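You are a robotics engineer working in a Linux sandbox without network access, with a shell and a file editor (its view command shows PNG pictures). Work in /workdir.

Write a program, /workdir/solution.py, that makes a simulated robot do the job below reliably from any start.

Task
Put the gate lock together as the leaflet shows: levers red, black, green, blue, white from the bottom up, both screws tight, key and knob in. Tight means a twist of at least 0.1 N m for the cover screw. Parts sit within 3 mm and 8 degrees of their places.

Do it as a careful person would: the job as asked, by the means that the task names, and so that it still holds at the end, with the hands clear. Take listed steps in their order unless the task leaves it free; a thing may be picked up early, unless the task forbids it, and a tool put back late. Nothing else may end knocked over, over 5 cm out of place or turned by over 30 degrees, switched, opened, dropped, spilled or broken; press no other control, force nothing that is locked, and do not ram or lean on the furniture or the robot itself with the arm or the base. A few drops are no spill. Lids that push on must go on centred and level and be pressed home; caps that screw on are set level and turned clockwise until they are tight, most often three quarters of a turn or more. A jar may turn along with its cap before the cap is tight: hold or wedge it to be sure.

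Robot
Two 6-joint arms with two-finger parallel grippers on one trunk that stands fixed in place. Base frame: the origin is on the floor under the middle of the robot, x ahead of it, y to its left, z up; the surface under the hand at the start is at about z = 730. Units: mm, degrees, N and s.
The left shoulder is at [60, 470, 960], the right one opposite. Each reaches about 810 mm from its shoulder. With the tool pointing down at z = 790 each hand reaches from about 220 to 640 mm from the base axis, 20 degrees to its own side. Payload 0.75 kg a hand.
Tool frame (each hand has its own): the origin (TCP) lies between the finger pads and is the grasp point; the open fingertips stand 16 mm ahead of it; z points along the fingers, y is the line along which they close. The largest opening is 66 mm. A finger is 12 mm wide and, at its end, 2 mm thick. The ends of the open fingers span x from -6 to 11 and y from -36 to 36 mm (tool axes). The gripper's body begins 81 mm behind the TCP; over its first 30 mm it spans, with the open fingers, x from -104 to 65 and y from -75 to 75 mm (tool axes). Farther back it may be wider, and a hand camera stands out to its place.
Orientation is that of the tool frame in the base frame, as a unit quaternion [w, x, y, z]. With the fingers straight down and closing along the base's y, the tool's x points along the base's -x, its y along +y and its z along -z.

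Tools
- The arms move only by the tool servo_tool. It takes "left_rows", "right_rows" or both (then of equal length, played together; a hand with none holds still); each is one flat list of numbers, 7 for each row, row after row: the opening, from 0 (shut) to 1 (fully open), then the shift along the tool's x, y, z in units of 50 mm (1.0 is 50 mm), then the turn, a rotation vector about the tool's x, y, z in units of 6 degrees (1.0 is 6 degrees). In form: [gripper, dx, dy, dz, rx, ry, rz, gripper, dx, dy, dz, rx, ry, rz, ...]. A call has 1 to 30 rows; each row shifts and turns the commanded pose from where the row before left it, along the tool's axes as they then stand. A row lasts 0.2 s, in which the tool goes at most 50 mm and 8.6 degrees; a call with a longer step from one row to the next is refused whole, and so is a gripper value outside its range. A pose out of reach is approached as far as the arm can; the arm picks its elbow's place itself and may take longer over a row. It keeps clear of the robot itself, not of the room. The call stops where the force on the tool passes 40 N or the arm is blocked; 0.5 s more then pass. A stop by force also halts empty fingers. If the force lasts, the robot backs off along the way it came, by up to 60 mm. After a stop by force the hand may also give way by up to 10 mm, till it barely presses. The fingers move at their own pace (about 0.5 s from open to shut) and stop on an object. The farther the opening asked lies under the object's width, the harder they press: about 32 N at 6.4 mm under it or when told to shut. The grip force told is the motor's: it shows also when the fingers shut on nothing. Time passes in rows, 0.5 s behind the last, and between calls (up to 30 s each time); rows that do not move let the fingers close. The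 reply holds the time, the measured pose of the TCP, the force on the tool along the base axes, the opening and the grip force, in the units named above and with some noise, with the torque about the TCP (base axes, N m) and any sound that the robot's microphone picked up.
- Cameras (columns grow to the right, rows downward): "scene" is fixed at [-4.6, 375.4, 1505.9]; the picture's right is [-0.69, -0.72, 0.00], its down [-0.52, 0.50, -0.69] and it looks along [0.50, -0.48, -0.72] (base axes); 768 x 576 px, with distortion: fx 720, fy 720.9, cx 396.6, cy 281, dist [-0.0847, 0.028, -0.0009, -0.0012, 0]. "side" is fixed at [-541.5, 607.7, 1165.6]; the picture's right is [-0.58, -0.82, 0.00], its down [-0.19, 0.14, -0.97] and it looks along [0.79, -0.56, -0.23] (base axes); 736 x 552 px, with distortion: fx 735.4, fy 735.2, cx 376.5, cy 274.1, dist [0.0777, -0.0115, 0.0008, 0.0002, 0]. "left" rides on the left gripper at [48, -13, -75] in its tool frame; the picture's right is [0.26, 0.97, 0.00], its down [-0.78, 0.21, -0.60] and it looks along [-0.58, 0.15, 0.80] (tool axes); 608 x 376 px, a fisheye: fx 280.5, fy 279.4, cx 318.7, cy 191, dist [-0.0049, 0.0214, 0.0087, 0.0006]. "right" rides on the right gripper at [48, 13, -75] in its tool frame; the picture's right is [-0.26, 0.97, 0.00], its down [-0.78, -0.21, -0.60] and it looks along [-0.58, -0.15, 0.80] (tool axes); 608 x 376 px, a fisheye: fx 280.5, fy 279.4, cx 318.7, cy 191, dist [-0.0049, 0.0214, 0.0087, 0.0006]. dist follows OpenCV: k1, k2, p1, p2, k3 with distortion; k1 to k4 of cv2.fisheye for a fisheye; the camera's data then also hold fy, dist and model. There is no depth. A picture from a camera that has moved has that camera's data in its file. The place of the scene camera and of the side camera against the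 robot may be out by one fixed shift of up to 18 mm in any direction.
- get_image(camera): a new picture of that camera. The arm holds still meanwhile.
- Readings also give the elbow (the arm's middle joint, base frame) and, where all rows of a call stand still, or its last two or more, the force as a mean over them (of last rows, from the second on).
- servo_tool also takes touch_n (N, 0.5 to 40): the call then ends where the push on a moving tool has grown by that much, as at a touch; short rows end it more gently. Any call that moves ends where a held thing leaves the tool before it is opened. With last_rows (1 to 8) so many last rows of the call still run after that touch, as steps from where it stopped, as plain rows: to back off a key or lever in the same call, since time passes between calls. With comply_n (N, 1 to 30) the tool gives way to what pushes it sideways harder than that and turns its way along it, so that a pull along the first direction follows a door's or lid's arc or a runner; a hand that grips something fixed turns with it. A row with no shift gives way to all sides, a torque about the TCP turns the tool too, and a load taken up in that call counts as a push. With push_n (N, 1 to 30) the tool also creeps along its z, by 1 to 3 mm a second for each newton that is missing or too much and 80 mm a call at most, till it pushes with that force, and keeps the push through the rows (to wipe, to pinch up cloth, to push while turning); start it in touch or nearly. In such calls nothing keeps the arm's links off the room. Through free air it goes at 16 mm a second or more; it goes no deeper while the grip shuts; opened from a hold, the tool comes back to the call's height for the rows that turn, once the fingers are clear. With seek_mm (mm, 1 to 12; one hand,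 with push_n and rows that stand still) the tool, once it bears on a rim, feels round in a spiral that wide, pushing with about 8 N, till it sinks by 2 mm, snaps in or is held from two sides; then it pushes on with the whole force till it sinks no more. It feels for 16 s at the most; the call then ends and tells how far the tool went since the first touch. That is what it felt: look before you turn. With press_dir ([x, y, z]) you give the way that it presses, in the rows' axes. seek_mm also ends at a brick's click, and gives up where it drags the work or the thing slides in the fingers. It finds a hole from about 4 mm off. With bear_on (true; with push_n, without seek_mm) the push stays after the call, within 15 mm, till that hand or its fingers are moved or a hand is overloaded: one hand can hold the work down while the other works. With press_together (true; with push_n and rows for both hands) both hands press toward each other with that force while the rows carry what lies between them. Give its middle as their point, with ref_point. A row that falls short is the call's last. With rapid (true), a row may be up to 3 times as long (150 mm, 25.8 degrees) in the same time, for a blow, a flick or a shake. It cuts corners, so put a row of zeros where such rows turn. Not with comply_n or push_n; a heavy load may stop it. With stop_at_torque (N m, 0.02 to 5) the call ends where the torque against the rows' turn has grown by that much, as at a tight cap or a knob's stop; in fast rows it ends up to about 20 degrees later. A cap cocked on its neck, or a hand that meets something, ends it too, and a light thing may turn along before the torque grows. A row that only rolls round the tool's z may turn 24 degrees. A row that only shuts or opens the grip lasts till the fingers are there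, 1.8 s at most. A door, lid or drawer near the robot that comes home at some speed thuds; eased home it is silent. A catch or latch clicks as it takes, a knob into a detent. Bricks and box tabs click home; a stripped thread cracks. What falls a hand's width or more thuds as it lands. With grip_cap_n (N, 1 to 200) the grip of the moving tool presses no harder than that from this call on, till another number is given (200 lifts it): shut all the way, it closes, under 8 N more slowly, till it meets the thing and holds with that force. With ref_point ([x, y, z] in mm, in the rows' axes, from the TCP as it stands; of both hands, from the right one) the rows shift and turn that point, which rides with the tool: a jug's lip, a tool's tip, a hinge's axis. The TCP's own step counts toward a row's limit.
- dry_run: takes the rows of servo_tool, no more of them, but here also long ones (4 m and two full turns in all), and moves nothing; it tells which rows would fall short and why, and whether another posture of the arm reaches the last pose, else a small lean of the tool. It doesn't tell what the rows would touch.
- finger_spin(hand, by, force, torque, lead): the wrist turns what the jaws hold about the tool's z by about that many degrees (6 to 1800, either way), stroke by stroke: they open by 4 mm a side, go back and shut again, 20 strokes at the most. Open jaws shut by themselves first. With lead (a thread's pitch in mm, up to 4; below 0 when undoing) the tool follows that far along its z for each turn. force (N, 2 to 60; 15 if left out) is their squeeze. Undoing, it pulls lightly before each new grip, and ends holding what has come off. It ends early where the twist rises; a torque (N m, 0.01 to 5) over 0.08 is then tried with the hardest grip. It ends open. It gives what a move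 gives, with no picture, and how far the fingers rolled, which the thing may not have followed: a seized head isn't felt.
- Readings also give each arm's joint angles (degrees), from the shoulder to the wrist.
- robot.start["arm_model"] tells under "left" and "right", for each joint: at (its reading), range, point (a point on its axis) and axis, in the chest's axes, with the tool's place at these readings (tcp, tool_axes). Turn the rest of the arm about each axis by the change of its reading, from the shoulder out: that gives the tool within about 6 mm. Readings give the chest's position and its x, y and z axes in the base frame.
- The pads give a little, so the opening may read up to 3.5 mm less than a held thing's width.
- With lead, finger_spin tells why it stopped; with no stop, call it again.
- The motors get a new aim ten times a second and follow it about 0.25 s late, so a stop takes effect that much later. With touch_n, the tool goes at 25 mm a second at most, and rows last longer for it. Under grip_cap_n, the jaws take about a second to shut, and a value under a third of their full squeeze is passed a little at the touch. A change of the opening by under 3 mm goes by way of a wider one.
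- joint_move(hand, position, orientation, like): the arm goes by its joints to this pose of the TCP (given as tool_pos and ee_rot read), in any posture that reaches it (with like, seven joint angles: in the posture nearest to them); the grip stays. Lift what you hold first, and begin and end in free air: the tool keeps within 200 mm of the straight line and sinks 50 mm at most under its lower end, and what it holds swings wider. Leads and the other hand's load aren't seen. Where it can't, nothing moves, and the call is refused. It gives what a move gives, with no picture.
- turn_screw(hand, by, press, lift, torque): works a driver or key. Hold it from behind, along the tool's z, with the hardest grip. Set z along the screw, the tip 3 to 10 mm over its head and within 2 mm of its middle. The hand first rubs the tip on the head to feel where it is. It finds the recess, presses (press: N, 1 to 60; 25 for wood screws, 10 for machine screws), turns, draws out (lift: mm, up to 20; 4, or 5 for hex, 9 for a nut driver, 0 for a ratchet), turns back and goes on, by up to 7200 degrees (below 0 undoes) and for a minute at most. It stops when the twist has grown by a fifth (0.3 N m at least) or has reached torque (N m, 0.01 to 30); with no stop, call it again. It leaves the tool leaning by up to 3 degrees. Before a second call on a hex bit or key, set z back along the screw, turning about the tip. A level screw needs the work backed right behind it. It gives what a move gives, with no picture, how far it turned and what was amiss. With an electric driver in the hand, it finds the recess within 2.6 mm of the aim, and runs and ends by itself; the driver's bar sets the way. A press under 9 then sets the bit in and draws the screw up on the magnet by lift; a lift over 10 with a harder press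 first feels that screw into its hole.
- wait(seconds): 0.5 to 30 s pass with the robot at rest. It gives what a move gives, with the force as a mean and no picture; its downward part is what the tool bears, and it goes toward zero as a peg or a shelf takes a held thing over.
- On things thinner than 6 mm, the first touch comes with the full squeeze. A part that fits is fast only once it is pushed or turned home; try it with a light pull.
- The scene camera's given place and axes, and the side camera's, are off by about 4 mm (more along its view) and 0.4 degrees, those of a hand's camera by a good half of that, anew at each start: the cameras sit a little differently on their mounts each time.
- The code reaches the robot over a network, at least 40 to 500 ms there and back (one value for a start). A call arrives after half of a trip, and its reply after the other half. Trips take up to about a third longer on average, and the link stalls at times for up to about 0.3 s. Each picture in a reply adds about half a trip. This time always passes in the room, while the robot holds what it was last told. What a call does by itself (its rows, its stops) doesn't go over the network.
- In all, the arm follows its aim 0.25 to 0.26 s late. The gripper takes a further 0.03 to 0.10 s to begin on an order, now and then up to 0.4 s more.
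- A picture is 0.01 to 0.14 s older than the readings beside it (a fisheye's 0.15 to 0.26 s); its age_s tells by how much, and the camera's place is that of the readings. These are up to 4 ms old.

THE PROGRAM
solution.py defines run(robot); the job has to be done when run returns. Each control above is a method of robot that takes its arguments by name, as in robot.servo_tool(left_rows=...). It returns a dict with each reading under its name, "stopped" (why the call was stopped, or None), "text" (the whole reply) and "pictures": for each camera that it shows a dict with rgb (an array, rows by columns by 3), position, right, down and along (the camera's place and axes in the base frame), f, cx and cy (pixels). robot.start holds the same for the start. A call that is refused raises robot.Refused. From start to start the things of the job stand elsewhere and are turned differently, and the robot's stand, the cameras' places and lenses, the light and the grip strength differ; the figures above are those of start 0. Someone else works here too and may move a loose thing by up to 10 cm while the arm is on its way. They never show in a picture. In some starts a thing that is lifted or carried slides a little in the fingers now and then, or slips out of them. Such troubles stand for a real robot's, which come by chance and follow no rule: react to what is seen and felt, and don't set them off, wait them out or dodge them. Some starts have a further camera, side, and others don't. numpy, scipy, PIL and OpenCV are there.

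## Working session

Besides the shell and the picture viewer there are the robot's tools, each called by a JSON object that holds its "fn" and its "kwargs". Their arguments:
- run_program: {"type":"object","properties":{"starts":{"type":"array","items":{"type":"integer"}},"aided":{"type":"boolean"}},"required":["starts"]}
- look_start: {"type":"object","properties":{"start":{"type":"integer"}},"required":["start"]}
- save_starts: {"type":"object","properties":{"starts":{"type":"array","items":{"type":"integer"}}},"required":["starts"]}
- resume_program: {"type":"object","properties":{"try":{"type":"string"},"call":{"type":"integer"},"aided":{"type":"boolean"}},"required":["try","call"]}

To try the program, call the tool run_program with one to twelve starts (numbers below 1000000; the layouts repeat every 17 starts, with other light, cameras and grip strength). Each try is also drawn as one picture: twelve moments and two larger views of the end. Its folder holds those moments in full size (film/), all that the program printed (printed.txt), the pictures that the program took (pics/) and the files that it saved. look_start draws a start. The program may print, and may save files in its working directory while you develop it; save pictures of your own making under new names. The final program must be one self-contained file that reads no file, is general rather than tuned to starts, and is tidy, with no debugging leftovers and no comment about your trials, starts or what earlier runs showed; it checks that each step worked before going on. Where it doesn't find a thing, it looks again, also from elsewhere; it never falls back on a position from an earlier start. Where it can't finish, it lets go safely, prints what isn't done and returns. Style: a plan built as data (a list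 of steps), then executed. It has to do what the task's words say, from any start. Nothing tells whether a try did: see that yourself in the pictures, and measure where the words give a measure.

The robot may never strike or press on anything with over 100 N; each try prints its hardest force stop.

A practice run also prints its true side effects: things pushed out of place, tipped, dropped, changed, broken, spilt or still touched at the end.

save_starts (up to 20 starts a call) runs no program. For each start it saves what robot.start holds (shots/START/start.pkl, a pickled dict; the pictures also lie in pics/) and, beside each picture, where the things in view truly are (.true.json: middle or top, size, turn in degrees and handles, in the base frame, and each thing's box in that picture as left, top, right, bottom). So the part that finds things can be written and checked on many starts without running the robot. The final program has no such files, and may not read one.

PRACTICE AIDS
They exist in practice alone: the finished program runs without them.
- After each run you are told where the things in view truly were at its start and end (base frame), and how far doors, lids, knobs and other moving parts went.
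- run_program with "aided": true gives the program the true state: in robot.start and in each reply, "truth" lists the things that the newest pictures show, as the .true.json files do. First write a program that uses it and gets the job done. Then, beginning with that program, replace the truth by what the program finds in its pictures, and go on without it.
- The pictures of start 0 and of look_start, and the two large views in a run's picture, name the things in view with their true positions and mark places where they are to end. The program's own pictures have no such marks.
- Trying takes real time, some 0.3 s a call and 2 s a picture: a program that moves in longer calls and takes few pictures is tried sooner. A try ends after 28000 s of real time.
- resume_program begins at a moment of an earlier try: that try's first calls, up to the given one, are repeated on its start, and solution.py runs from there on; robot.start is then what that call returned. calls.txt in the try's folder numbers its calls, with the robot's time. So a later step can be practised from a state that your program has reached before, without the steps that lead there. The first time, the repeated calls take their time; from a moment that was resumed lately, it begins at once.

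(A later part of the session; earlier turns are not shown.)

```bash
cd /workdir; cat src/50_arm* src/60_parts* ; cat dev/dry.py
```

```text
# ---------------------------------------------------------------- the arms

OPENING = 66.0
FINGERTIP = shift(3.8, 0, 16)      # the middle of the fingers' end edges, in the tool's axes
PADS = np.array([3.8, 0, 4])       # where the pads meet the screwdriver's handle
LIFTING_LIMIT = 1.58        # under a greater load the shoulder can hold and lower, but not lift
STILL = np.array([0.04, 0.03, 0.06, 0.06, 0.03, 0.1])      # smaller turns of the joints aren't attempted
# Unknown errors of an arm: joint zeros, give under load, the hand's seat and the shoulder's place.
ERROR_SIGMA = np.r_[1.5, 1.5, 1.5, 3, 3, 3, 0.01, 0.6, 0.6, 1, 1, 0.01, 0.4, 0.4, 0.4, 0.2, 0.2, 0.2, 2, 2, 3]


NO_PAYLOAD = 0.0, (0, 0, 0)


def joint_twists(hand, q, payload=NO_PAYLOAD):
    """The twist that a degree of each joint gives (6 x 6, base axes), and the load that each bears.

    The payload is a mass in kg and its place in the tool's axes.
    """
    frames = joint_frames(hand, q)
    axes = np.array([f[:3, k] for f, k in zip(frames, JOINT_AXES)])
    places = np.array([f[:3, 3] for f in frames[:6]])
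    masses = ((1, 0.35, places[2]), (3, 0.35, places[4]), (5, 0.8, apply(frames[6], (0, 0, -120))),
              (5, payload[0], apply(frames[6], payload[1])))
    levers = sum(mass * (np.arange(6) <= last)[:, None] * (place - places) for last, mass, place in masses)
    load = (levers[:, 0] * axes[:, 1] - levers[:, 1] * axes[:, 0]) / 600
    return np.r_[np.radians(np.cross(places, axes)).T, axes.T], load


class Lag:
    """A Kalman filter for how far the soft joints trail their aim.

    Its state: each joint's friction and sag, and the twist by which the robot's own aim lies off ours.
    """
    FRICTION = np.array([0.15, 0.21, 0.15, 0.11, 0.18, 0.1])
    LOADED_FRICTION = np.array([0.0, 0.57, 0.45, 0.4, 0.45, 0.0])
    SAG = np.array([0.0, 1.25, 0.7, 1.0, 1.0, 0.0])
    JITTER = np.repeat([0.35, 0.12], 3)

    def __init__(self, hand):
        self.hand, self.payload = hand, NO_PAYLOAD
        self.state = np.r_[np.ones(6), -self.SAG, np.zeros(6)]
        self.covariance = np.diag(np.repeat([0.15, 0.15, 0], 6) ** 2)

    def terms(self, q, direction):
        twists, load = joint_twists(self.hand, q, self.payload)
        friction = direction * (self.FRICTION + self.LOADED_FRICTION * np.abs(load))
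        steady = np.linalg.solve(twists.T @ twists + 1e-3 * np.eye(6), twists.T)
        return np.c_[np.diag(friction), np.diag(load), steady]

    def predict(self, q, direction):
        return np.clip(self.terms(q, direction) @ self.state, -5, 5)

    def take_up(self, payload):
        self.covariance[:12, :12] += np.eye(12) * (0.15 * (payload[0] - self.payload[0])) ** 2
        self.payload = payload

    def lose_aim(self, q):
        """The robot's aim is only known to within the joints' friction."""
        spread = joint_twists(self.hand, q)[0] * (0.15, 0.4, 0.3, 0.1, 0.15, 0.1)
        self.covariance[12:], self.covariance[:, 12:] = 0, 0
        self.covariance[12:, 12:] = spread @ spread.T

    def wander(self, pose, sigma):
        spread = adjoint(pose) * sigma
        self.covariance[12:, 12:] += spread @ spread.T

    def learn(self, q, direction, lag):
        """From the joints that were meant to move. Returns the twist by which our aim is to be set right."""
        terms, lag = self.terms(q, direction)[direction != 0], lag[direction != 0]
        jitter = terms[:, 12:] @ adjoint(forward(self.hand, q)) * self.JITTER
        spread = self.covariance @ terms.T
        gain = spread @ np.linalg.inv(terms @ spread + jitter @ jitter.T + 0.03**2 * np.eye(len(terms)))
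        self.state += gain @ np.clip(lag - terms @ self.state, -3, 3)
        self.covariance -= gain @ spread.T
        self.covariance = (self.covariance + self.covariance.T) / 2
        offset, self.state[12:] = self.state[12:].copy(), 0
        return twist(-offset)


class Arm:
    """One arm. Joint angles are as the readings tell them; poses are true ones, after calibration."""

    def __init__(self, robot, hand):
        self.robot, self.hand = robot, hand
        self.errors = np.zeros(len(ERROR_SIGMA))
        self.read(robot.start)
        self.given_mount = inv(forward(hand, self.q)) @ self.camera_pose(robot.start["pictures"][hand])
        self.mount = self.given_mount
        self.opening, self.held, self.held_width, self.as_gripped = OPENING, None, 0, None
        self.table_colour = None
        self.lag = Lag(hand)
        self.guess_aim()
        self.first_picture = Picture(self, robot.start["pictures"][hand])

    @staticmethod
    def camera_pose(data):
        axes = Rotation.from_matrix(np.array([data["right"], data["down"], data["along"]]).T)
        return frame(axes.as_matrix(), data["position"])

    def read(self, reply):
        """The joint readings are coarse; the tool's position refines them."""
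        q = np.delete(reply[self.hand + "_joint angles"], 2) * JOINT_SIGNS[self.hand]
        pose = forward(self.hand, q)
        slopes = (adjoint(shift(*-pose[:3, 3])) @ joint_twists(self.hand, q)[0])[:3]
        misfit = np.array(reply[self.hand + "_tool_pos"]) - pose[:3, 3]
        self.q = q + slopes.T @ np.linalg.solve(slopes @ slopes.T + 2 * np.eye(3), misfit)
        self.width = reply[self.hand + "_width"]
        self.force = np.array(reply[self.hand + "_force"])
        self.twist = -np.dot(reply[self.hand + "_wrist_torque"], pose[:3, 2])
        self.reply = reply

    def look(self):
        """A picture is older than its readings, so the arm first gets time to come to rest."""
        time.sleep(0.4)
        data = self.robot.get_image(camera=self.hand)["pictures"][self.hand]
        self.q = inverse(self.hand, self.camera_pose(data) @ inv(self.given_mount))
        return Picture(self, data)

    def true_pose(self, q):
        e = self.errors
        bent = q + e[:6] + e[6:12] * joint_twists(self.hand, q)[1]
        return shift(*e[18:]) @ forward(self.hand, bent) @ twist(e[12:18])

    def error_twists(self, q):
        """The twist of the tool that each of the errors gives, in base axes."""
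        twists, load = joint_twists(self.hand, q)
        return np.c_[twists, twists * load, adjoint(self.true_pose(q)), np.eye(6)[:, :3]]

    @property
    def pose(self):
        return self.true_pose(self.q)

    def joints(self, pose):
        e = self.errors
        bent = inverse(self.hand, shift(*-e[18:]) @ pose @ inv(twist(e[12:18])))
        return bent - e[:6] - e[6:12] * joint_twists(self.hand, bent - e[:6])[1]

    def load(self, pose, payload):
        return joint_twists(self.hand, self.joints(pose), payload)[1][1]

    def offset_to(self, pose):
        return pose[:3, 3] - self.pose[:3, 3]

    def aim_for(self, q):
        return q + self.lag.predict(q, self.direction)

    def guess_aim(self):
        """At the start and after a stop the arm has sunk from its aim until friction holds it."""
        self.direction = np.array([0, 0.9, 0.6, 0, 0, 0])
        self.lag.lose_aim(self.q)
        self.aim = self.aim_for(self.q)

    def row_count(self, start, goal, pace=49):
        step = untwist(inv(forward(self.hand, start)) @ forward(self.hand, goal))
        return step, max(1, math.ceil(max(np.linalg.norm(step[:3]) / pace, np.linalg.norm(step[3:]) / 8.5)))

    def rows_to(self, aim):
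        step, count = self.row_count(self.aim, aim)
        if count > 1:
            return [row for part in np.linspace(self.aim, aim, count + 1)[1:] for row in self.rows_to(part)]
        self.aim = aim
        self.lag.wander(forward(self.hand, aim), np.repeat([math.hypot(0.27, np.linalg.norm(step[:3]) / 90), 0.04], 3))
        return [np.r_[step[:3] / 50, step[3:] / 6]]

    def play(self, rows, **options):
        """Returns why the robot stopped, or None."""
        for k in range(0, len(rows), 30):
            flat = [float(value) for row in rows[k:k + 30] for value in (self.opening / OPENING, *row)]
            self.read(self.robot.servo_tool(**{self.hand + "_rows": flat}, **options))
            stopped = self.reply["stopped"]
            if stopped:
                break
        else:
            stopped = "the arm didn't follow" if np.abs(self.aim - self.q).max() > 12 else None
        if stopped:
            self.guess_aim()
        return stopped

    def send(self, aims, rest=0, **options):
        return self.play([row for aim in aims for row in self.rows_to(aim)] + [np.zeros(6)] * rest, **options)

    def roll(self, degrees, pace=24, rest=0, **options):
        """Turn only the last joint."""
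        count = math.ceil(abs(degrees) / pace)
        self.aim = self.aim + np.eye(6)[5] * degrees
        self.lag.wander(self.pose, np.repeat([0.27, 0.04], 3) * math.sqrt(count))
        return self.play([np.eye(6)[5] * degrees / count / 6] * count + [np.zeros(6)] * rest, **options)

    def follow(self, path, pace=45, rest=0, free=True):
        """Go through joint angles at pace mm a row, taking up each joint's friction where it turns back.

        A move through free air also teaches how the joints lag.
        """
        q, aims, run = self.q, [], np.zeros(6)
        for goal in path:
            change = goal - q
            self.direction = np.sign(change) * (np.abs(change) > STILL)
            run = np.where(run * change > 0, run, 0) + change
            count = self.row_count(q, goal, pace)[1]
            aims += list(np.linspace(self.aim_for(q), self.aim_for(goal), count + 1)[1:])
            q = goal
        stopped = self.send(aims, rest)
        miss = np.linalg.norm((forward(self.hand, q) - forward(self.hand, self.q))[:3, 3])
        straining = self.direction[1] < 0 and self.load(self.pose, self.lag.payload) > LIFTING_LIMIT - 0.06
        if not stopped and (miss < 1.8 or free and not straining):
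            stuck = (run + self.q - q) * self.direction < 0.03
            correction = self.lag.learn(self.q, self.direction, self.aim - self.q + 0.08 * stuck * self.direction)
            self.aim = inverse(self.hand, correction @ forward(self.hand, self.aim))
        return stopped

    def line(self, *poses, **options):
        """Move along straight lines through the poses."""
        path, here = [], self.pose
        for pose in poses:
            step = untwist(inv(here) @ pose)
            count = max(1, math.ceil(np.linalg.norm(step[:3]) / 44))
            path += [self.joints(here @ twist(step * k / count)) for k in range(1, count + 1)]
            here = pose
        return self.follow(path, **options)

    def hold(self, thing, width=0):
        self.held, self.held_width, self.as_gripped = thing, width, thing and thing.local
        self.lag.take_up(NO_PAYLOAD if thing is None else thing.payload(thing.local))

    def grip(self, opening):
        self.opening = float(np.clip(opening, 0, OPENING))
        return self.send([], rest=1)


class Glide:
    """A way straight down for a point of the tool. A slight tilt fades out on it, so that no joint comes to stick."""
    BRISK = np.array([0.2, 0.3, 0.7, 0.5, 0.7])     # the least turns that the joints follow well
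    RATE, TOP = 0.18, 22                            # degrees of tilt for each mm of height, up to this height

    def __init__(self, arm, goal, pivot=FINGERTIP):
        self.arm, self.pivot = arm, pivot[:3, 3]

        def briskness(tilt):
            self.tilt = tilt
            low, high, top = (arm.joints(self.above(goal, height)) for height in (0, 5, self.TOP))
            change = (low - high)[:5] / self.BRISK
            return min(change[1], *np.abs(change)) + min(0, *top - JOINT_LOW, *JOINT_HIGH - top)

        self.tilt = max(circle(0, 0, self.RATE, 16), key=briskness)

    def above(self, goal, height):
        point, tilt = apply(goal, self.pivot), min(height, self.TOP) * self.tilt
        return shift(*point + height * UP) @ twist(np.r_[0, 0, 0, tilt, 0]) @ shift(*-point) @ goal

    def offset(self, goal):
        return apply(goal, self.pivot) - apply(self.arm.pose, self.pivot)


# ---------------------------------------------------------------- parts and how to hold them

ANY_TURN = tuple(range(0, 360, 15))
LEANS = (-20, -10, 0, 7, 14, 21, 28, 35, 42, 49, 56)


@dataclass(eq=False)
class Grasp:
    pose: np.ndarray    # of the tool, in the part's axes
    width: float
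    cost: float = 0
    leeway: float = 0   # how much of the usual margins may be given up


def grasps(point, width, azimuths=(0, 180), leans=LEANS, depth=0, floor=0.0, best=5, cost=0):
    """Fingertips at a depth past a point of the part; at azimuth 0 they close along y and lean toward x."""
    x, y, z = point
    return [Grasp(shift(x, y, max(z, floor + 5 * abs(math.sin(math.radians(lean))))) @ turn("z", azimuth)
                  @ turn("y", -lean) @ DOWN @ shift(z=depth) @ inv(FINGERTIP), width,
                  cost + (abs(lean - best) / 25) ** 3)
            for azimuth in azimuths for lean in leans]


@dataclass(eq=False)
class Thing:
    name: str
    shape: Shape
    grasps: list = field(default_factory=list)
    turns: tuple = (0,)             # turns about its z that leave it the same
    rests: tuple = (frame(),)       # how it may stand on the table or on its stand
    wobble: tuple = 0               # how far from such a rest it may be
    nearly_round: bool = False      # its turn shows only from close by
    plainness: float = 1.0          # how well its edges show, against those of other things
    mass: float = 0.0
    centre: tuple = (0, 0, 0)       # of its mass
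    stand: object = None            # the thing that it may stick in
    holder: object = None           # the arm or the thing that carries it
    local: np.ndarray = None        # its pose on the holder, else in the base frame
    landmark: Landmark = None
    last_seen: np.ndarray = None    # where it was when it was lost
    misses: list = field(default_factory=list)      # the poses where a close look didn't bear it out
    home: np.ndarray = None         # where it was found
    turned: float = 0               # how far it was screwed in
    fitted: list = field(default_factory=list)      # the parts that were seated in it

    @property
    def pose(self):
        """None while it isn't known."""
        if self.holder is None:
            return self.local
        carrier = self.holder.pose
        return None if carrier is None else carrier @ self.local

    def put(self, pose, holder=None):
        self.holder = holder
        self.local = pose if holder is None else inv(holder.pose) @ pose

    def lose(self):
        if self.pose is not None:
            self.last_seen = apply(self.pose, self.shape.middle)
        self.holder = self.local = self.landmark = None

    def pieces(self, pose):
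        """The corners and the kind of each of its pieces, and of those of the parts in it."""
        return ([(apply(pose, rings.reshape(-1, 3)), kind) for rings, kind in self.shape.pieces]
                + [piece for part in self.fitted for piece in part.pieces(pose @ part.local)])

    def carries(self, other):
        return other is self or isinstance(other.holder, Thing) and self.carries(other.holder)

    def distance(self, a, b):
        return np.linalg.norm((apply(a, self.shape.middle) - apply(b, self.shape.middle))[:2])

    def ruled_out(self, pose):
        return sum(self.distance(pose, miss) < 10 for miss in self.misses) > 1

    def alike(self, a, b):
        """Whether two poses differ by less than a fit can make up for."""
        points = self.shape.corners
        return any(np.abs(apply(a, points) - apply(b @ turn("z", degrees), points)).max() < 8 + self.shape.radius / 8
                   for degrees in self.turns)

    def payload(self, in_hand):
        return self.mass, apply(in_hand, self.centre)


DRIVER_BY_NECK = [Grasp(turn("x", roll) @ grasp.pose, grasp.width, grasp.cost) for roll in range(0, 360, 30)
                  for grasp in grasps((-16, 0, 0), 24.8, leans=(-20, 0, 20), depth=12, floor=-5, best=0)]
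DRIVER_FROM_BEHIND = [Grasp(shift(-68) @ turn("x", roll) @ turn("y", 90), 32) for roll in range(0, 360, 30)]
LEVERS = {"red": (5.9, -2), "black": (1.4, -7), "green": (4.4, -4), "blue": (2.8, -8), "white": (7.3, -3)}


def lock_parts():
    """Everything that is looked for, the most striking first."""
    wall_grasps = [grasp for x in (-40, -20, 20, 40) for y in (-58, 58)
                   for grasp in grasps((x, y, 19), 4, leans=LEANS[:7])]
    lever_grasps = (grasps((12, 0, -1), 30, floor=-0.8)
                    + grasps((9.5, -3, 0), 41.1, (90, 270), LEANS[:-3], floor=-0.8, cost=2))
    key_grasps = grasps((0, 0, 68), 5.8, (90, 270), depth=-9, best=15) + grasps((0, 0, 68), 35.7, depth=4, cost=3)
    on_stand, block = (shift(z=14), frame()), Thing("key block", KEY_BLOCK, turns=(0, 180))
    return [
        Thing("case", CASE, wall_grasps),
        *(Thing(colour + " lever", lever(colour, *form), lever_grasps, rests=on_stand, mass=0.05, centre=(25, 0, 2))
          for colour, form in LEVERS.items()),
        Thing("cover", COVER, grasps((-18, 32, 4.5), 32, (210, 30), LEANS[:7], floor=3.4), rests=on_stand,
              wobble=(0, 0, 4, 4, 4, 0), mass=0.45),
        Thing("bolt", BOLT, grasps((27.5, 0, 17), 25), mass=0.33, centre=(35, 0, 10)),
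        Thing("latch", LATCH, grasps((37, 0, 17), 17.5), mass=0.2, centre=(17, 0, 9)),
        Thing("knob", KNOB, grasps((0, 0, 57), 46, range(0, 90, 15), depth=5, best=28), (0, 90, 180, 270),
              wobble=(0, 0, 4, 3, 3, 0), nearly_round=True, mass=0.3, centre=(0, 0, 55)),
        Thing("screwdriver", DRIVER, grasps((-66, 0, 0), 32, leans=range(-35, 36, 7), depth=12, best=0),
              rests=(DRIVER_REST,), wobble=(0, 0, 1, 0, 1, 0), plainness=0.7, mass=0.1, centre=(-30, 0, 0)),
        block,
        Thing("key", KEY, key_grasps, rests=(), wobble=(0, 0, 1, 2, 2, 0), mass=0.05, centre=(0, 0, 40), stand=block),
        Thing("follower", FOLLOWER, grasps((0, 0, 19), 20.4, ANY_TURN), nearly_round=True, mass=0.06),
        Thing("ring", RING, grasps((0, 0, 4), 18.4, (0,), floor=1.5), ANY_TURN),
        *(Thing(name, SCREW, grasps((0, 0, 21.5), 11, (0,), depth=6, best=10), ANY_TURN, plainness=0.6)
          for name in ("first screw", "second screw"))]


@functools.cache
def hand_points(width):
    """Points on the fingers and the gripper's body, for clearances."""
    tip, root = finger_pieces(1)[0][0][::-1]
    outline = [np.r_[ring, (ring + np.roll(ring, 1, 0))[1::2] / 2] for ring in (tip, root)]
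    finger = np.concatenate([outline[0] + (outline[1] - outline[0]) * d / 73
                             for d in (0, 3, 6, 9, 12, 16, 20, 25, 31, 38, 48, 60, 73)]) + (0, width / 2, 0)
    rail = itertools.product((-24, 24), range(-75, 76, 15), (-78,))
    cameras = [(x, y, z) for x, z in ((40, -80), (55, -73), (66, -85), (-45, -88), (-75, -108), (-112, -98))
               for y in (-26, -13, 0, 13, 26)]
    wrist = itertools.product((-30, 30), (-30, 0, 30), (-110, -140, -170, -200))
    return np.r_[finger, finger * (1, -1, 1), [*rail, *cameras, *wrist]]
'''kinematic dry run of the plan on surveyed scenes'''
from util import *
import sys,lock,traceback
def install(sc):
    for a in sc.arms:
        a.lag=Lag(a.hand); a.robot=None; a.held=None; a.as_gripped=None; a.opening=66; a.twist=0; a.guess_aim()
    old=sc.things; sc.things={t.name:t for t in lock_parts()}
    for n,t in sc.things.items(): t.local,t.home,t.landmark=old[n].local,old[n].local,old[n].landmark
N={'calls':0,'rows':0,'looks':0}; OUT=[]
def play(s,rows,**o):
    N['calls']+=1; N['rows']+=len(rows); q=s.aim.copy()
    for _ in range(3): q=s.aim-s.lag.predict(q,s.direction)
    s.q=q; s.width=max(s.opening,s.held_width if s.held else 0); s.twist=0.15
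Arm.play=play
def body(a,q):
    f=joint_frames(a.hand,q); return np.r_[apply(a.true_pose(q),np.r_[hand_points(a.width)[:156:5],hand_points(a.width)[156:]]),np.linspace(f[2][:3,3],f[4][:3,3],6)]
_follow=Arm.follow
def follow(s,path,*a,**k):
    qs=[s.q]+list(path); m=min(min((q-JOINT_LOW).min(),(JOINT_HIGH-q).min()) for q in path)
    if m<0: OUT.append(f'LIM{m:.0f}')
    solids=SC.solids(*[t for t in SC.things.values() if s.held and s.held.carries(t)]); worst=9
    for p,q in zip(qs,qs[1:]):
        for x in np.linspace(p,q,2+int(np.abs(p-q).max()/4))[1:]:
            worst=min(worst,SC.clearance(apply(s.true_pose(x),hand_points(s.opening or s.width)),solids,9))
    o=next(a for a in SC.arms if a is not s); op=body(o,o.q); gap=999
    for p,q in zip(qs,qs[1:]):
        for x in np.linspace(p,q,2+int(np.abs(p-q).max()/5))[1:]:
            gap=min(gap,np.linalg.norm(body(s,x)[:,None]-op,axis=2).min())
    if gap<45: OUT.append(f'GAP{gap:.0f}')
    if worst<-1.5 and s.opening>0: OUT.append(f'HIT{worst:.0f}')
    return _follow(s,path,*a,**k)
Arm.follow=follow
def look(s): N['looks']+=1
Arm.look=look
Scene.see=Scene.see_held=lambda s,*a:True
Scene.see_turn=lambda s,*a:None; Scene.see_seated=lambda s,*a:True
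lock.grips=lambda a,w:True
def loc(s,n):
    t=s.scene.things[n]
    if t.pose is None: raise Setback('lost '+n)
    return t
Hands.locate=loc
_pick=Hands.pick
def pick(s,t,m):
    OUT.append(f'{"" if t.name==PART else t.name[:4]+"@"}{m.arm.hand[0]}{angle(m.grasp.pose[:3,2],-UP):.0f}{"*" if m.grasp.width!=t.grasps[0].width else ""}/{m.cost:.0f}'); _pick(s,t,m)
Hands.pick=pick
_drag=Hands.drag
def drag(s,a,step): OUT.append(f'drag{np.linalg.norm(step):.0f}'); _drag(s,a,step)
Hands.drag=drag
_st=Planner.stance
def over(a,h,t):
    r=_st(a,h,t); OUT.append(f'{r[0].hand[0]}{angle(r[1][:3,2],-UP):.0f}@{reach(r[0].hand,h):.0f}'); return r
Planner.stance=staticmethod(over)
_sv=Planner.side_view
def sv(s,a,p):
    r=_sv(s,a,p); OUT.append(f'view{np.linalg.norm(apply(r[0],a.mount[:3,3])-apply(p.pose,SCREW_HEAD)):.0f}l{angle(r[0][:3,2],-UP):.0f}'); return r
Planner.side_view=sv
_ho=Hands.hand_over
def ho(s,*a):
    n=len(OUT); _ho(s,*a); del OUT[n:]
Hands.hand_over=ho
Scene.see_offered=lambda s,*a:True
Scene.see_tip=lambda s,d,sc,*p:apply(d.pose,DRIVER_TIP)-apply(sc.pose,SCREW_HEAD)
Tighten.stroke=lambda s,h,a:OUT.append(f'q{a.q[5]:.0f}') or True
lock.dbg=lambda *a:None
if __name__=='__main__':
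  for s in map(int,sys.argv[1].split(',')):
    SC,P,G=pickle.load(open(f'sc{s}.pkl','rb')); install(SC); t=time.process_time()
    H=Hands.__new__(Hands); H.scene=SC; H.arms={a.hand:a for a in SC.arms}; H.planner=Planner(SC); line=[]
    for k in N: N[k]=0
    for st in PLAN[1:]+[Withdraw()]:
        if len(sys.argv)>2 and PLAN.index(st) in range(1,10) if st in PLAN else 0:
            SC.things[st.part].put(SC.things[st.base].pose@st.seat,SC.things[st.base]); continue
        PART=getattr(st,'part',''); OUT.clear()
        try: st.run(H)
        except Setback as e:
            OUT.append(f'FAIL({e})')
            for a in SC.arms:
                if a.held: a.held.put(a.held.pose); a.hold(None)
            if isinstance(st,Insert): SC.things[st.part].put(SC.things[st.base].pose@st.seat,SC.things[st.base])
        line.append((PART[:3] if isinstance(st,Insert) else type(st).__name__[:2])+':'+'>'.join(dict.fromkeys(OUT)))
    print(s,' '.join(line),N,round(time.process_time()-t),flush=True)
```

```bash
cd /workdir; cat src/30_vision* src/65_finding*; cat dev/harness.py dev/x0.py build.py
```

```text
# ---------------------------------------------------------------- pictures and edge fitting

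TRUST = 0.15    # the weight of a pixel's length of edge; it is low as the errors along an edge go together


def sample(image, pixels):
    pixels = pixels.astype(np.float32)
    return cv2.remap(image, pixels[..., 0], pixels[..., 1], cv2.INTER_LINEAR, borderMode=cv2.BORDER_REPLICATE)


class Picture:
    """A fisheye picture from a hand, with the arm's state when it was taken."""

    def __init__(self, arm, data):
        self.arm, self.q, self.width = arm, arm.q.copy(), arm.width
        self.data, self.rgb = data, data["rgb"]
        self.focal, self.centre = np.array([data["f"], data["fy"]]), np.array([data["cx"], data["cy"]])
        self.distortion = data["dist"]
        self.image = cv2.GaussianBlur(np.sqrt(self.rgb.astype(np.float32) + 6) * 16, (0, 0), 0.6)
        self.responses = self.materials = None
        self.update()

    def update(self):
        """Take over the arm's newest calibration."""
        self.tool = self.arm.true_pose(self.q)
        self.pose = self.tool @ self.arm.mount
        self.eye = self.pose[:3, 3]

    def project(self, points):
        local = (points - self.eye) @ self.pose[:3, :3]
        radius = np.hypot(local[..., 0], local[..., 1]) + 1e-9
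        theta = np.arctan2(radius, local[..., 2])
        t, (k1, k2, k3, k4) = theta * theta, self.distortion
        scale = theta * (1 + t * (k1 + t * (k2 + t * (k3 + t * k4)))) / radius
        return local[..., :2] * scale[..., None] * self.focal + self.centre

    def rays(self, pixels):
        flat = (pixels - self.centre) / self.focal
        radius = np.linalg.norm(flat, axis=-1) + 1e-9
        grid = np.linspace(0, 1.4, 60)
        theta = np.interp(radius, grid * np.polyval([*self.distortion[::-1], 1], grid * grid), grid)
        local = np.concatenate([flat * (np.sin(theta) / radius)[..., None], np.cos(theta)[..., None]], -1)
        return local @ self.pose[:3, :3].T

    def inside(self, pixels):
        height, width = self.rgb.shape[:2]
        u, v = pixels[..., 0], pixels[..., 1]
        return (u > 3) & (u < width - 4) & (v > 3) & (v < height - 4) & (np.hypot(u - width / 2, v - height / 2) < 295)

    def fingers(self):
        return finger_shadows(self.tool, self.width)

    def hidden(self, points, solids):
        """Which points lie behind one of the (shape, pose) pairs."""
        covered = np.zeros(len(points), bool)
        for shape, pose in solids:
            eye, local = apply(inv(pose), self.eye), apply(inv(pose), points)
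            rays, middle = unit(local - eye), shape.middle - eye
            near = ~covered & (np.linalg.norm(np.cross(rays, middle), axis=1) < shape.radius)
            if near.any():
                covered[near] = shape.hides(eye, local[near])
        return covered

    def outline(self, shape, pose, solids):
        """The visible edge points of a shape: in space, in the picture, their normals and their weights."""
        index = shape.seen_edges(apply(inv(pose), self.eye))
        index = index[(shape.lengths[index] > 0) & self.inside(self.project(apply(pose, shape.points[index])))]
        index = index[~self.hidden(apply(pose, shape.points[index]), solids)]
        points = apply(pose, shape.points[index])
        pixels = self.project(points)
        along = (self.project(points + 0.1 * shape.tangents[index] @ pose[:3, :3].T) - pixels) * 10
        weights = np.minimum(np.linalg.norm(along, axis=1) * shape.lengths[index], 4)
        return points, pixels, unit(along)[:, ::-1] * (1, -1), weights

    def gradients(self, points, pivot):
        """How the points move in the picture with a twist about the pivot: n x 2 x 6."""
        pixels = self.project(points)
        moves = np.stack([(self.project(points + 0.01 * axis) - pixels) * 100 for axis in pivot[:3, :3].T], -1)
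        return np.concatenate([moves, np.radians(np.cross(apply(inv(pivot), points)[:, None], moves))], -1)

    def nearest_edges(self, pixels, normals, reach):
        """For each point, how far along its normal the likeliest edge lies, and how clear it is."""
        steps = np.arange(-reach - 1.5, reach + 1.51, 0.5)
        lines = pixels[:, None] + normals[:, None] * steps[:, None]
        along = normals[:, None, ::-1] * (1, -1)
        profile = sum(sample(self.image, lines + k * along) for k in (-1, 0, 1)) / 3
        slope = np.linalg.norm(profile[:, 2:] - profile[:, :-2], axis=2) / math.sqrt(3)
        before, here, after, steps = slope[:, :-2], slope[:, 1:-1], slope[:, 2:], steps[2:-2]
        peak = (here >= after) & (here > before) & (here > 1.25)
        best = (peak * (here / (here + 5)) ** 2 * np.exp(-0.5 * (steps / (0.6 * reach)) ** 2)).argmax(1)
        at = np.arange(len(pixels)), best
        a, b, c = before[at], here[at], after[at]
        return steps[best] + 0.5 * np.clip(0.5 * (a - c) / (a - 2 * b + c - 1e-6), -1, 1), peak[at] * b * b / (b * b + 6)

    def edge_response(self, level):
        """Edge strength (0 to 255) in twelve directions, spread widely (level 0) to not at all (level 2)."""
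        if self.responses is None:
            gx, gy = (cv2.Sobel(self.image, cv2.CV_32F, *d, scale=1 / 8) for d in ((1, 0), (0, 1)))
            mean = np.full((1, 3), 1 / 3)
            cos, sin = cv2.transform(gx * gx - gy * gy, mean), cv2.transform(2 * gx * gy, mean)
            size = cv2.magnitude(cos, sin) + 1e-6
            maps = [(255 * np.maximum(cos * math.cos(a) + sin * math.sin(a), 0) ** 2 / (size * (size + 9))).astype(np.uint8)
                    for a in np.arange(12) * np.pi / 6]
            self.responses = [np.stack([cv2.GaussianBlur(cv2.dilate(m, np.ones((r + 1, r + 1))), (0, 0), 0.5 + r / 2)
                                        for m in maps]) for r in (4, 2, 0)]
        return self.responses[level]


@dataclass
class Fit:
    pose: np.ndarray
    length: float = 1.0             # of the model's visible edges, in pixels
    support: float = 0.0            # the part of that length which the pictures bear out
    information: np.ndarray = None  # about the shape's own axes

    @property
    def score(self):
        return self.support / self.length


@dataclass
class Guess:
    """A shape at a pose that may be off by sigma (mm, degrees) in the pivot's axes."""
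    shape: Shape
    pose: np.ndarray
    pivot: np.ndarray
    sigma: tuple
    solids: list = field(default_factory=list)
    behind_fingers: bool = True

    def moved(self, x):
        return self.pivot @ twist(x) @ inv(self.pivot) @ self.pose

    def outline(self, picture, x):
        solids = self.solids + (picture.fingers() if self.behind_fingers else [])
        return picture.outline(self.shape, self.moved(x), solids)

    def refine(self, pictures, x=np.zeros(6), reaches=(4, 3, 2, 2)):
        """Pull the model's edges onto the nearest ones in the pictures."""
        prior = np.diag(1 / np.array(self.sigma, float) ** 2)
        for reach in reaches:
            rows = []
            for picture in pictures:
                points, pixels, normals, lengths = self.outline(picture, x)
                if len(points) >= 8:
                    pivot = frame(self.pivot[:3, :3], apply(self.pivot, x[:3]))
                    slopes = np.einsum("nk,nkj->nj", normals, picture.gradients(points, pivot))
                    rows.append((slopes, lengths, *picture.nearest_edges(pixels, normals, reach)))
            if not rows:
                return Fit(self.pose)
            slopes, lengths, offsets, clarity = map(np.concatenate, zip(*rows))
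            step = np.zeros(6)
            for width in (0.7, 0.45, 0.3):
                misfit = (offsets - slopes @ step) / (width * reach)
                weights = TRUST * clarity * lengths * (2 / reach / (1 + misfit**2)) ** 2
                information = slopes.T @ (slopes * weights[:, None])
                step = np.linalg.solve(information + prior, slopes.T @ (weights * offsets) - prior @ x)
            x = np.r_[x[:3] + step[:3], untwist(twist(step) @ twist(x))[3:]]
        support = clarity * lengths @ np.exp(-0.5 * ((offsets - slopes @ step) / 0.6) ** 2)
        carry = adjoint(inv(pivot) @ self.moved(x))
        return Fit(self.moved(x), lengths.sum(), support, carry.T @ information @ carry)

    def search(self, pictures, tries=2000, keep=3):
        """Try many poses around the guess against the edge maps, and refine the best few."""
        random, sigma = np.random.default_rng(0), np.array(self.sigma, float)
        views, metric = [], np.zeros((6, 6))
        for picture in pictures:
            points, pixels, normals, lengths = self.outline(picture, np.zeros(6))
            if len(points) >= 8:
                some = random.permutation(len(points))[:max(60, 160 // len(pictures))]
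                moves, normals = picture.gradients(points[some], self.pivot), normals[some]
                direction = np.round(np.arctan2(normals[:, 1], normals[:, 0]) * 12 / np.pi).astype(int) % 12
                views.append((picture, pixels[some] + 0.5, moves, direction, lengths[some] * len(points) / len(some)))
                slopes = np.einsum("nk,nkj->nj", normals, moves)
                metric += slopes.T @ slopes / len(some)
        if not views:
            return Fit(self.pose)
        metric /= len(views)

        def rate(xs, level):
            total = 0
            for picture, pixels, moves, direction, lengths in views:
                response = picture.edge_response(level)
                u, v = (np.clip(pixels[:, k] + xs @ moves[:, k].T, 0, response.shape[2 - k] - 1).astype(int)
                        for k in (0, 1))
                total = total + response[direction, v, u] @ lengths / 255
            return total / sum(view[4].sum() for view in views) - 0.004 * ((xs / sigma) ** 2).sum(1)

        xs = random.normal(size=(tries, 6)) * sigma
        xs[0] = 0
        xs = xs[np.argsort(-rate(xs, 0))[:40]]
        for level, spread in ((0, 3), (0, 2), (1, 1.5), (1, 1), (2, 0.6)):
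            scatter = np.linalg.cholesky(np.linalg.inv(metric * 3 / spread**2 + np.diag(2 / sigma**2)))
            near = xs[:, None] + random.normal(size=(len(xs), 40, 6)) @ scatter.T
            near[:, 0] = xs
            rates = rate(near.reshape(-1, 6), level).reshape(len(xs), -1)
            xs = near[np.arange(len(xs)), rates.argmax(1)][np.argsort(-rates.max(1))]
        distinct = []
        for x in xs:
            if all((x - other) @ metric @ (x - other) > 2 for other in distinct):
                distinct.append(x)
        return max((self.refine(pictures, x) for x in distinct[:keep]), key=lambda fit: fit.score)

    def search_twice(self, picture, wider, margin=0.03):
        """The fit near the guess, unless a wider search finds a clearly better one; few edges tell less."""
        near = self.search([picture])
        far = replace(self, sigma=np.hypot(self.sigma, wider)).search([picture])
        better = far.score > near.score + margin + 16 / (far.support + 1) and far.support > near.support
        return far if better else near


# ---------------------------------------------------------------- finding things by their colours

CELL = 2
MAP_CORNER, MAP_SIZE = np.array([160, -720]), np.array([304, 592])


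def colours(picture):
    """Logarithms of the brightness, and of red and blue against green."""
    red, green, blue = cv2.split(np.log(cv2.GaussianBlur(picture.rgb.astype(np.float32), (0, 0), 0.6) + 4))
    return cv2.merge([green, red - green, blue - green])


def table_colour(pictures):
    """The commonest colour in the middle of the table."""
    points = np.array(list(itertools.product(range(260, 640, 10), range(-520, 330, 10), [TABLE])))
    found = []
    for picture in pictures:
        pixels = picture.project(points)
        pixels = pixels[picture.inside(pixels) & ~picture.hidden(points, picture.fingers())].astype(int)
        found.append(colours(picture)[pixels[:, 1], pixels[:, 0]])
    return np.median(np.concatenate(found), 0)


def materials(picture):
    """How much each pixel looks like each material, from 0 to 255."""
    light, red, blue = cv2.split(colours(picture) - picture.arm.table_colour)
    grey = rescale(blue, 0.06, 0.13) * rescale(blue, 0.5, 0.38) * rescale(red, -0.4, -0.3) * rescale(red, 0.3, 0.15)
    glare = rescale(picture.rgb.min(2).astype(np.float32), 190, 230)
    maps = {
        "anything": np.ones_like(light),
        "table": rescale(np.hypot(red, blue), 0.09, 0.05),
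        "wood": rescale(np.hypot(red - 0.08, blue + 0.09), 0.09, 0.05),
        "ground": rescale(np.hypot(red - 0.03, (blue + 0.03) / 1.2), 0.14, 0.09) * (1 - glare),
        "dark": grey * rescale(light, 0.5, 0.1),
        "steel": np.maximum(grey * rescale(light, -1.3, -0.8), glare),
        "brass": np.maximum(rescale(blue, -0.15, -0.27) * rescale(red, 0.4, 0.3), 0.7 * glare),
        "red": rescale(red, 0.2, 0.35),
        "plastic": rescale(red, 0.2, 0.35),
        "shank": rescale(light, 0, -0.3),
        "green": rescale(red, -0.28, -0.42) * rescale(blue, 0.2, 0.05),
        "blue": rescale(blue, 0.33, 0.45),
        "white": np.maximum(grey, glare) * rescale(light, 0.1, 0.3),
        "black": grey * rescale(light, 0.2, 0)}
    return {name: (255 * value).astype(np.uint8) for name, value in maps.items()}


def clear_pixels(picture, solids):
    """The pixels that show neither the lens's rim nor one of the solids."""
    height, width = picture.rgb.shape[:2]
    clear = picture.inside(np.mgrid[:width, :height].T).astype(np.uint8, order="C")
    for shape, pose in solids:
        for rings, _ in shape.pieces:
            corners = rings.reshape(-1, 3)
            points = apply(pose, (corners[:, None] + corners[::len(corners) // 8 + 1]).reshape(-1, 3) / 2)
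            points = np.r_[points, apply(pose, corners)]
            points = points[unit(points - picture.eye) @ picture.pose[:3, 2] > 0.1]
            if len(points):
                cv2.fillConvexPoly(clear, cv2.convexHull(picture.project(points).round().astype(np.int32)), 0)
    return cv2.erode(clear, np.ones((5, 5)))


def probes(thing, rest):
    """For each material, points on top of a resting thing; and points around it, where the ground should show."""
    half, middle = int(thing.shape.radius) + 12, apply(rest, thing.shape.middle) * (1, 1, 0)
    pieces = sorted(((points - middle, kind) for points, kind in thing.pieces(rest)),
                    key=lambda piece: piece[0][:, 2].max())
    top = np.zeros((2 * half, 2 * half), np.uint8)
    for number, (points, _) in enumerate(pieces, 1):
        cv2.fillConvexPoly(top, cv2.convexHull((points[:, 1::-1] + half).round().astype(np.int32)), number)
    heights = np.array([0] + [points[:, 2].max() - 0.15 * np.ptp(points[:, 2]) for points, _ in pieces])[top]
    ground = "table" if pieces[0][1] == "wood" else "ground"
    kinds = np.array([ground] + [kind for _, kind in pieces])[top]
    heights[top == 0] = np.median(heights[top > 0])
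    near = cv2.distanceTransform((top == 0).astype(np.uint8), cv2.DIST_L2, 3) < 8
< truncated lines 288-294 >
...        groups[kind] = np.c_[cells - half, heights[tuple(cells.T)]]
    return groups, middle


class TopView:
    """Pictures laid together as seen from above, on planes at any height; the solids are left out."""

    def __init__(self, pictures, solids):
        self.views, self.sums = [], {}
        for picture in pictures:
            picture.materials = picture.materials or materials(picture)
            self.views.append((picture, clear_pixels(picture, solids + picture.fingers())))

    def sum(self, material, height):
        if (material, height) not in self.sums:
            cells = np.mgrid[:MAP_SIZE[0]:8, :MAP_SIZE[1]:8].transpose(1, 2, 0) + 3.5
            points = np.insert(MAP_CORNER + CELL * cells, 2, TABLE + height, axis=2)
            total, size = 0, tuple(MAP_SIZE[::-1])
            for picture, clear in self.views:
                steepness = np.maximum(-unit(points - picture.eye)[..., 2], 0).astype(np.float32)
                total = total + (sample(picture.materials[material] * clear, cv2.resize(picture.project(points), size))
                                 * cv2.resize(steepness**4 / 255, size))
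            self.sums[material, height] = total
        return self.sums[material, height]

    def share(self, material, height, unseen=0.0):
        return (self.sum(material, height) + 0.03 * unseen) / (self.sum("anything", height) + 0.03)

    def match(self, thing, rest, yaws):
        """For each yaw, a map of how well the colours agree with the thing's middle lying in each cell."""
        groups, middle = probes(thing, rest)
        pad, (rows, columns) = int(1.5 * thing.shape.radius + 18) // CELL + 1, MAP_SIZE
        layer = functools.cache(lambda kind, height: np.pad(self.share(kind, height, 0.3), pad))
        for yaw in yaws:
            agreement = 1
            for kind, points in groups.items():
                total = np.zeros(MAP_SIZE, np.float32)
                for i, j, height in np.round(apply(turn("z", yaw), points) / (CELL, CELL, 4)).astype(int):
                    total += layer(kind, 4 * height)[pad + i:pad + i + rows, pad + j:pad + j + columns]
                agreement = agreement * total / len(points)
            yield turn("z", yaw) @ shift(*-middle) @ rest, agreement ** (1 / len(groups))

    def proposals(self, thing):
        """Poses where the colours agree with a thing, each with its agreement, the best first."""
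        found, step = [], yaw_step(thing.shape)
        for rest in thing.rests:
            span = 360 / len(thing.turns) if rest[2, 2] > 0.9 else 360
            for pose, agreement in self.match(thing, rest, np.arange(0, span, step)):
                peaks = np.argwhere((agreement > 0.35) & (agreement == cv2.dilate(agreement, np.ones((9, 9)))))
                found += [(agreement[i, j], shift(*MAP_CORNER + (CELL * i, CELL * j), TABLE) @ pose) for i, j in peaks]
        return sorted(found, key=lambda proposal: -proposal[0])


def yaw_step(shape):
    return np.clip(600 / shape.radius, 5, 15)


def footprints(solids):
    cells = np.zeros(MAP_SIZE, np.uint8)
    for shape, pose in solids:
        corners = np.round((apply(pose, shape.corners)[:, :2] - MAP_CORNER) / CELL).astype(np.int32)
        cv2.fillConvexPoly(cells, cv2.convexHull(corners[:, ::-1].copy()), 1)
    return cells > 0


def gaps(taken):
    """A map of the distance to the nearest taken cell."""
    return CELL * (cv2.distanceTransform((~taken).astype(np.uint8), cv2.DIST_L2, 3).clip(0, 500) - 0.5)


def look_up(cells, points):
    i, j = np.clip(np.round((points[:, :2] - MAP_CORNER) / CELL).astype(int), 0, MAP_SIZE - 1).T
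    return cells[i, j]


class Clutter:
    """Where the table is bare, and what else stands on it: low wooden stands, and higher things such as tools."""
    middle, radius = np.zeros(3), math.inf

    def __init__(self, pictures, solids):
        view = TopView(pictures, solids)
        bare = cv2.medianBlur(np.minimum(view.share("table", 0), view.share("table", 12)), 3) > 0.5
        other = (view.sum("anything", 12) > 0.05) & ~bare & (gaps(footprints(solids)) > 8)
        wooden = cv2.medianBlur(view.share("ground", 12), 5) > 0.5
        _, regions = cv2.connectedComponents(cv2.morphologyEx(other.astype(np.uint8), cv2.MORPH_OPEN, np.ones((2, 2))))
        beyond = np.isin(regions, np.r_[0, regions[0], regions[-1], regions[:, 0], regions[:, -1]])
        self.gaps = {height: gaps(~beyond & cells) for height, cells in ((14, wooden), (32, ~wooden))}
        standing = footprints([(shape, pose) for shape, pose in solids if abs(pose[2, 3] - TABLE) < 2])
        self.bare = bare | (gaps(standing) < 12) & ~other

    def distance(self, points):
        return np.min([np.maximum(look_up(cells, points), points[:, 2] - TABLE - height)
                       for height, cells in self.gaps.items()], 0)
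import pickle, sys, types, time, os, io, traceback
np.set_printoptions(precision=2,suppress=True,linewidth=200)
LOG=[]; STATE={'calls':0}
_m=types.ModuleType('solmod'); sys.modules['solmod']=_m
for _k,_v in list(globals().items()):
    if isinstance(_v,type) and _v.__module__==__name__:
        _v.__module__='solmod'; setattr(_m,_k,_v)
DBG=open('dbg.txt','w'); PICS=open('fitpics.bin','wb')
def dbg(*a): print(*a,file=DBG,flush=True)
T0=time.time(); LIMIT=40
class Timeout(BaseException): pass
class Proxy:
    def __init__(s,r): s.r=r; s.start=r.start; s.Refused=r.Refused; s.truth={}; s.note(r.start); s.t=r.start.get('time',0)
    def note(s,r):
        t=r.get('truth')
        if t is None: return
        s.last=t['things'] if isinstance(t,dict) else t
        for x in s.last:
            k=x['name']
            if k=='cover screw': k=next(n for n in ('cover screw','cover screw2','x') if n=='x' or n not in s.truth or np.linalg.norm(np.array(s.truth[n]['centre'])-x['centre'])<5)
            o=s.truth.get(k)
            if o and k!='x' and np.linalg.norm(np.array(o['centre'])-x['centre'])>4 and k not in STATE.get('own',k): dbg('  MOVED',k,o['centre'],x['centre'],o['yaw'],x['yaw'])
            s.truth[k]=x
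    def __getattr__(s,n):
        def f(**k):
            if time.time()-T0>60*LIMIT or os.path.exists('/workdir/STOP'): raise Timeout()
            r=getattr(s.r,n)(**k); STATE['calls']+=1; s.t=r.get('time',s.t)
            if n=='get_image': s.note(r)
            if n not in('get_image','servo_tool') or r.get('stopped') or 'sound' in r.get('text',''):
                dbg('  !!',n,STATE['calls'],r.get('stopped'),[l for l in r.get('text','').split('\n') if not l.startswith(('left_','right_','chest','time'))])
            return r
        return f
def shape_name(sh):
    for k,v in globals().items():
        if v is sh: return k
    return next((t.name for t in HANDS.scene.things.values() if t.shape is sh),'?')
def packed(p):
    if not hasattr(p,'jpg'):
        b=cv2.imencode('.png',p.rgb)[1].tobytes(); p.jpg=(PICS.tell(),len(b)); PICS.write(b); PICS.flush()
    return p.jpg
_search=Guess.search
def search(self,pictures,*a,**k):
    if 'keep' in k: return _search(self,pictures,*a,**k)
    f=_search(self,pictures,*a,**k)
    if len(pictures)==1 and STATE.get('log'):
        p=pictures[0]; n=shape_name(self.shape)
        LOG.append(dict(call=STATE['calls'],name=n,rgb=packed(p),pose=p.pose,tool=p.tool,width=p.width,hand=p.arm.hand,guess=self.pose,pivot=self.pivot,sigma=self.sigma,solids=[(shape_name(a),b) for a,b in self.solids],fit=f.pose,score=f.score))
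        dbg(f'   #{len(LOG)-1} c{STATE["calls"]} {n} {f.score:.2f}/{f.support:.0f}',untwist(inv(self.pivot)@f.pose@inv(self.pose)@self.pivot))
    return f
Guess.search=search
def wrap(cls,name,after):
    g=getattr(cls,name)
    def f(self,*a,**k):
        r=g(self,*a,**k); after(self,r,*a,**k); return r
    setattr(cls,name,f)
wrap(Hands,'lower',lambda s,r,arm,goal,*a,**k:dbg('  lower',-arm.offset_to(goal),arm.force))
wrap(Hands,'grope',lambda s,r,arm,goal,left,rad:dbg('  grope',rad,r,round(left,1),-arm.offset_to(goal),arm.force))
wrap(Hands,'approach',lambda s,r,g,goal,hs:dbg('  approach',hs[-1],-g.offset(goal)-hs[-1]*UP,untwist(inv(g.above(goal,hs[-1]))@g.arm.pose)[3:]))
wrap(Insert,'line_up',lambda s,r,h,g,b,goal:dbg('  lineup',-g.offset(goal()),g.arm.force,g.arm.q.round()))
wrap(Insert,'aim',lambda s,r,h,arm,b:dbg('  aim',untwist(inv(s.seat)@inv(b.pose)@arm.held.pose)))
wrap(Lay,'adjust',lambda s,r,h,g,b,goal:dbg('  adjusted',-g.offset(goal())@b.pose[:3,:3]))
wrap(Hands,'reach_for',lambda s,r,t,m:dbg('  reach',-m.arm.offset_to(t.pose@m.grasp.pose)))
wrap(Planner,'next_move',lambda s,m,t,g:dbg('  move',m and f'{m.arm.hand} lean {angle(m.grasp.pose[:3,2],-UP):.0f} w {m.grasp.width:.0f} cost {m.cost:.1f} {m.final} {m.start[:3,3]} {m.goal[:3,3]}'))
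wrap(Arm,'grip',lambda s,r,o,**k:dbg('  grip',s.hand,round(o,1),'->',s.width,s.reply[s.hand+'_finger_force']))
def checkpoint(k):
    sc=HANDS.scene
    def ref(x): return x and (x.hand if isinstance(x,Arm) else x.name)
    st=dict(calls=STATE['calls'],arms={h:{a:v for a,v in vars(x).items() if a not in('robot','held','first_picture')}|{'reply':None} for h,x in HANDS.arms.items()},
        things={n:(ref(t.holder),{a:getattr(t,a) for a in('local','landmark','last_seen','home','turned','misses')}|({'rests':t.rests,'wobble':t.wobble} if n=='cover' else {})) for n,t in sc.things.items()},
        sight=[(a.hand,*r) for a,*r in sc.calibration.sightings],cov=sc.calibration.covariance,lying=getattr(HANDS,'driver_hold',None),extra={a:v for a,v in vars(sc).items() if a not in('arms','things','calibration','pictures')})
    import gzip; pickle.dump(st,gzip.open(f'ck{k}.pkl','wb',1))
def restore(path):
    import gzip; st=pickle.load(gzip.open(path,'rb')); sc=HANDS.scene; STATE['calls']=st['calls']; HANDS.driver_hold=st.get('lying')
    for h,d in st['arms'].items(): vars(HANDS.arms[h]).update(d)
    for n,(holder,d) in st['things'].items():
        t=sc.things[n]; vars(t).update(d); t.holder=holder and (HANDS.arms.get(holder) or sc.things[holder])
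        if holder in('case','cover') and n!='case': sc.things[holder].fitted.append(t)
        if holder in HANDS.arms: HANDS.arms[holder].held=t
    sc.calibration.sightings=[(HANDS.arms[h],*r) for h,*r in st['sight']]; sc.calibration.covariance=st['cov']; vars(sc).update(st['extra'])
def truth_poses(T):
    out={}
    M={'lock case':('case',(0,0)),'dead bolt':('bolt',(0,0)),'bevelled latch':('latch',(0,-6)),'brass ward ring':('ring',(0,0)),
       'brass follower':('follower',(-2.7,0)),'lock cover plate':('cover',(0,0)),'gate key':('key',(0,0)),'brass door knob':('knob',(0,0)),
       'screwdriver':('screwdriver',(0,0)),'cover screw':('first screw',(0,0)),'cover screw2':('second screw',(0,0))}
    for c in LEVERS: M[c+'-marked lock lever']=(c+' lever',(27.5,-LEVERS[c][0]/2))
    for k,(n,o) in M.items():
        if k in T:
            t=T[k]; z=t['foot_top_z'][0] if n!='cover' else t['centre'][2]-7
            out[n]=shift(*t['centre'][:2],z)@turn('z',t['yaw'])@shift(-o[0],-o[1])
    return out
def begin(robot,resume=None):
    global HANDS,ROBOT
    ROBOT=Proxy(robot)
    if resume: ROBOT.start=pickle.load(open(os.path.dirname(resume)+'/start.pkl','rb'))
    pickle.dump(ROBOT.start,open('start.pkl','wb'))
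    HANDS=Hands(ROBOT)
    if resume: restore(resume)
    return HANDS
def finish():
    pickle.dump(LOG,open('fits.pkl','wb')); import resource; print('cpu',round(time.process_time()),'MB',resource.getrusage(resource.RUSAGE_SELF).ru_maxrss//1000)
CALLS=[]
_send=Arm.send
def send(self,aims,rest=0,**o):
    a0,q0,t0=self.aim.copy(),self.q.copy(),self.robot.t
    r=_send(self,aims,rest,**o)
    CALLS.append(dict(call=STATE['calls'],hand=self.hand,aim0=a0,q0=q0,aims=np.array(aims),rest=rest,q=self.q.copy(),t0=t0,t=self.robot.t,force=self.force,held=self.held and self.held.name,stopped=r,pose=self.pose,tag=STATE.get('tag'),lagstate=self.lag.state.copy(),direction=self.direction.copy(),torque=self.reply[self.hand+'_wrist_torque']))
    return r
Arm.send=send
_finish=finish
def finish(): pickle.dump(CALLS,open('calls.pkl','wb')); _finish()

wrap(Arm,'roll',lambda s,r,d,*a,**k:d>50 and dbg('  roll',d,(r or '')[:60],round(s.twist,3),round(s.q[5]),s.width,s.force,'before',[(x['centre'],x['yaw']) for x in ROBOT.last if x['name'] in('cover screw',) and x['centre'][2]>745]))
wrap(Scene,'see_seated',lambda s,r,t,p,seat:dbg('  seated',t.name,r,untwist(inv(seat)@t.local)))
wrap(Hands,'drag',lambda s,r,arm,step:dbg('  drag',step,arm.pose[:3,3],arm.force))
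wrap(Scene,'find',lambda s,r,t,*a:STATE.get('log') and dbg('  find',t.name,r,r and untwist(t.pose)))
wrap(Scene,'see_turn',lambda s,r,t,p,*a:dbg('  turn',round(heading(t.pose))))
def true_seat(step):
    '''true pose of the part against its seat, if the newest picture shows both'''
    name=getattr(step,'part',None); now={}
    for x in getattr(ROBOT,'last',[]): now.setdefault(x['name'],x)
    T=truth_poses(ROBOT.truth)
    if name is None or 'case' not in T: return ''
    if 'screw' in name: return [np.round([*apply(inv(T['case']),x['centre']),x['yaw']],1) for x in ROBOT.last if x['name']=='cover screw' and x['centre'][2]>745]
    if name not in T: return '?'
    return untwist(inv(T['case']@(shift(z=29.4) if step.base=='cover' else frame())@step.seat)@T[name])[[0,1,2,5]].round(1)
TRUE={'bolt':'dead bolt','latch':'bevelled latch','ring':'brass ward ring','follower':'brass follower','cover':'lock cover plate','key':'gate key','knob':'brass door knob'}
RESUME=None; STEPS=None; FAILS=1; VARIANT=0
def main(robot):
    H=begin(robot,RESUME); fails=0
    for k in STEPS or range(len(PLAN)):
        st=PLAN[k]; checkpoint(k); dbg('STEP',k,st,'call',STATE['calls'],'t',H.robot.t,'wall',round(time.time()-T0)); part=getattr(st,'part','')
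        STATE['own']=(TRUE.get(part),part.replace(' lever','-marked lock lever'))
        STATE['log']=k>0; c=STATE['calls']
        try: ok=carry_out(st,H)
        except Exception: ok=False; print(traceback.format_exc()[-600:])
        r=true_seat(st); dbg('  TRUE',k,part,r)
        if not ok:
            print('FAILED',k,'from call',c); fails+=1
            if fails>=FAILS or k in(0,11): break
            carry_out(Withdraw(),H)
    checkpoint(99); print('end',STATE['calls'],H.robot.t)
    carry_out(Withdraw(),H)
_recover=Hands.recover
def recover(s): dbg('  SETBACK',STATE['calls'],sys.exc_info()[1]); _recover(s)
Hands.recover=recover

def run(robot):
    try: main(robot)
    except Setback as e: print('setback',e)
    except Timeout: print('TIMEOUT',STATE['calls'])
    except Exception: print(traceback.format_exc())
    finish()

import sys,glob
src=''.join(open(f).read() for f in sorted(glob.glob('/workdir/src/*.py')))
open('/workdir/dev/lock.py','w').write(src)
if sys.argv[1:]==['final']: open('/workdir/solution.py','w').write(src)
elif sys.argv[1:]:
    extra=open('/workdir/dev/harness.py').read()+open(sys.argv[1]).read()+'\n'+'\n'.join(sys.argv[2:])+'\n'
    open('/workdir/solution.py','w').write(src+'\n\n'+extra)
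```

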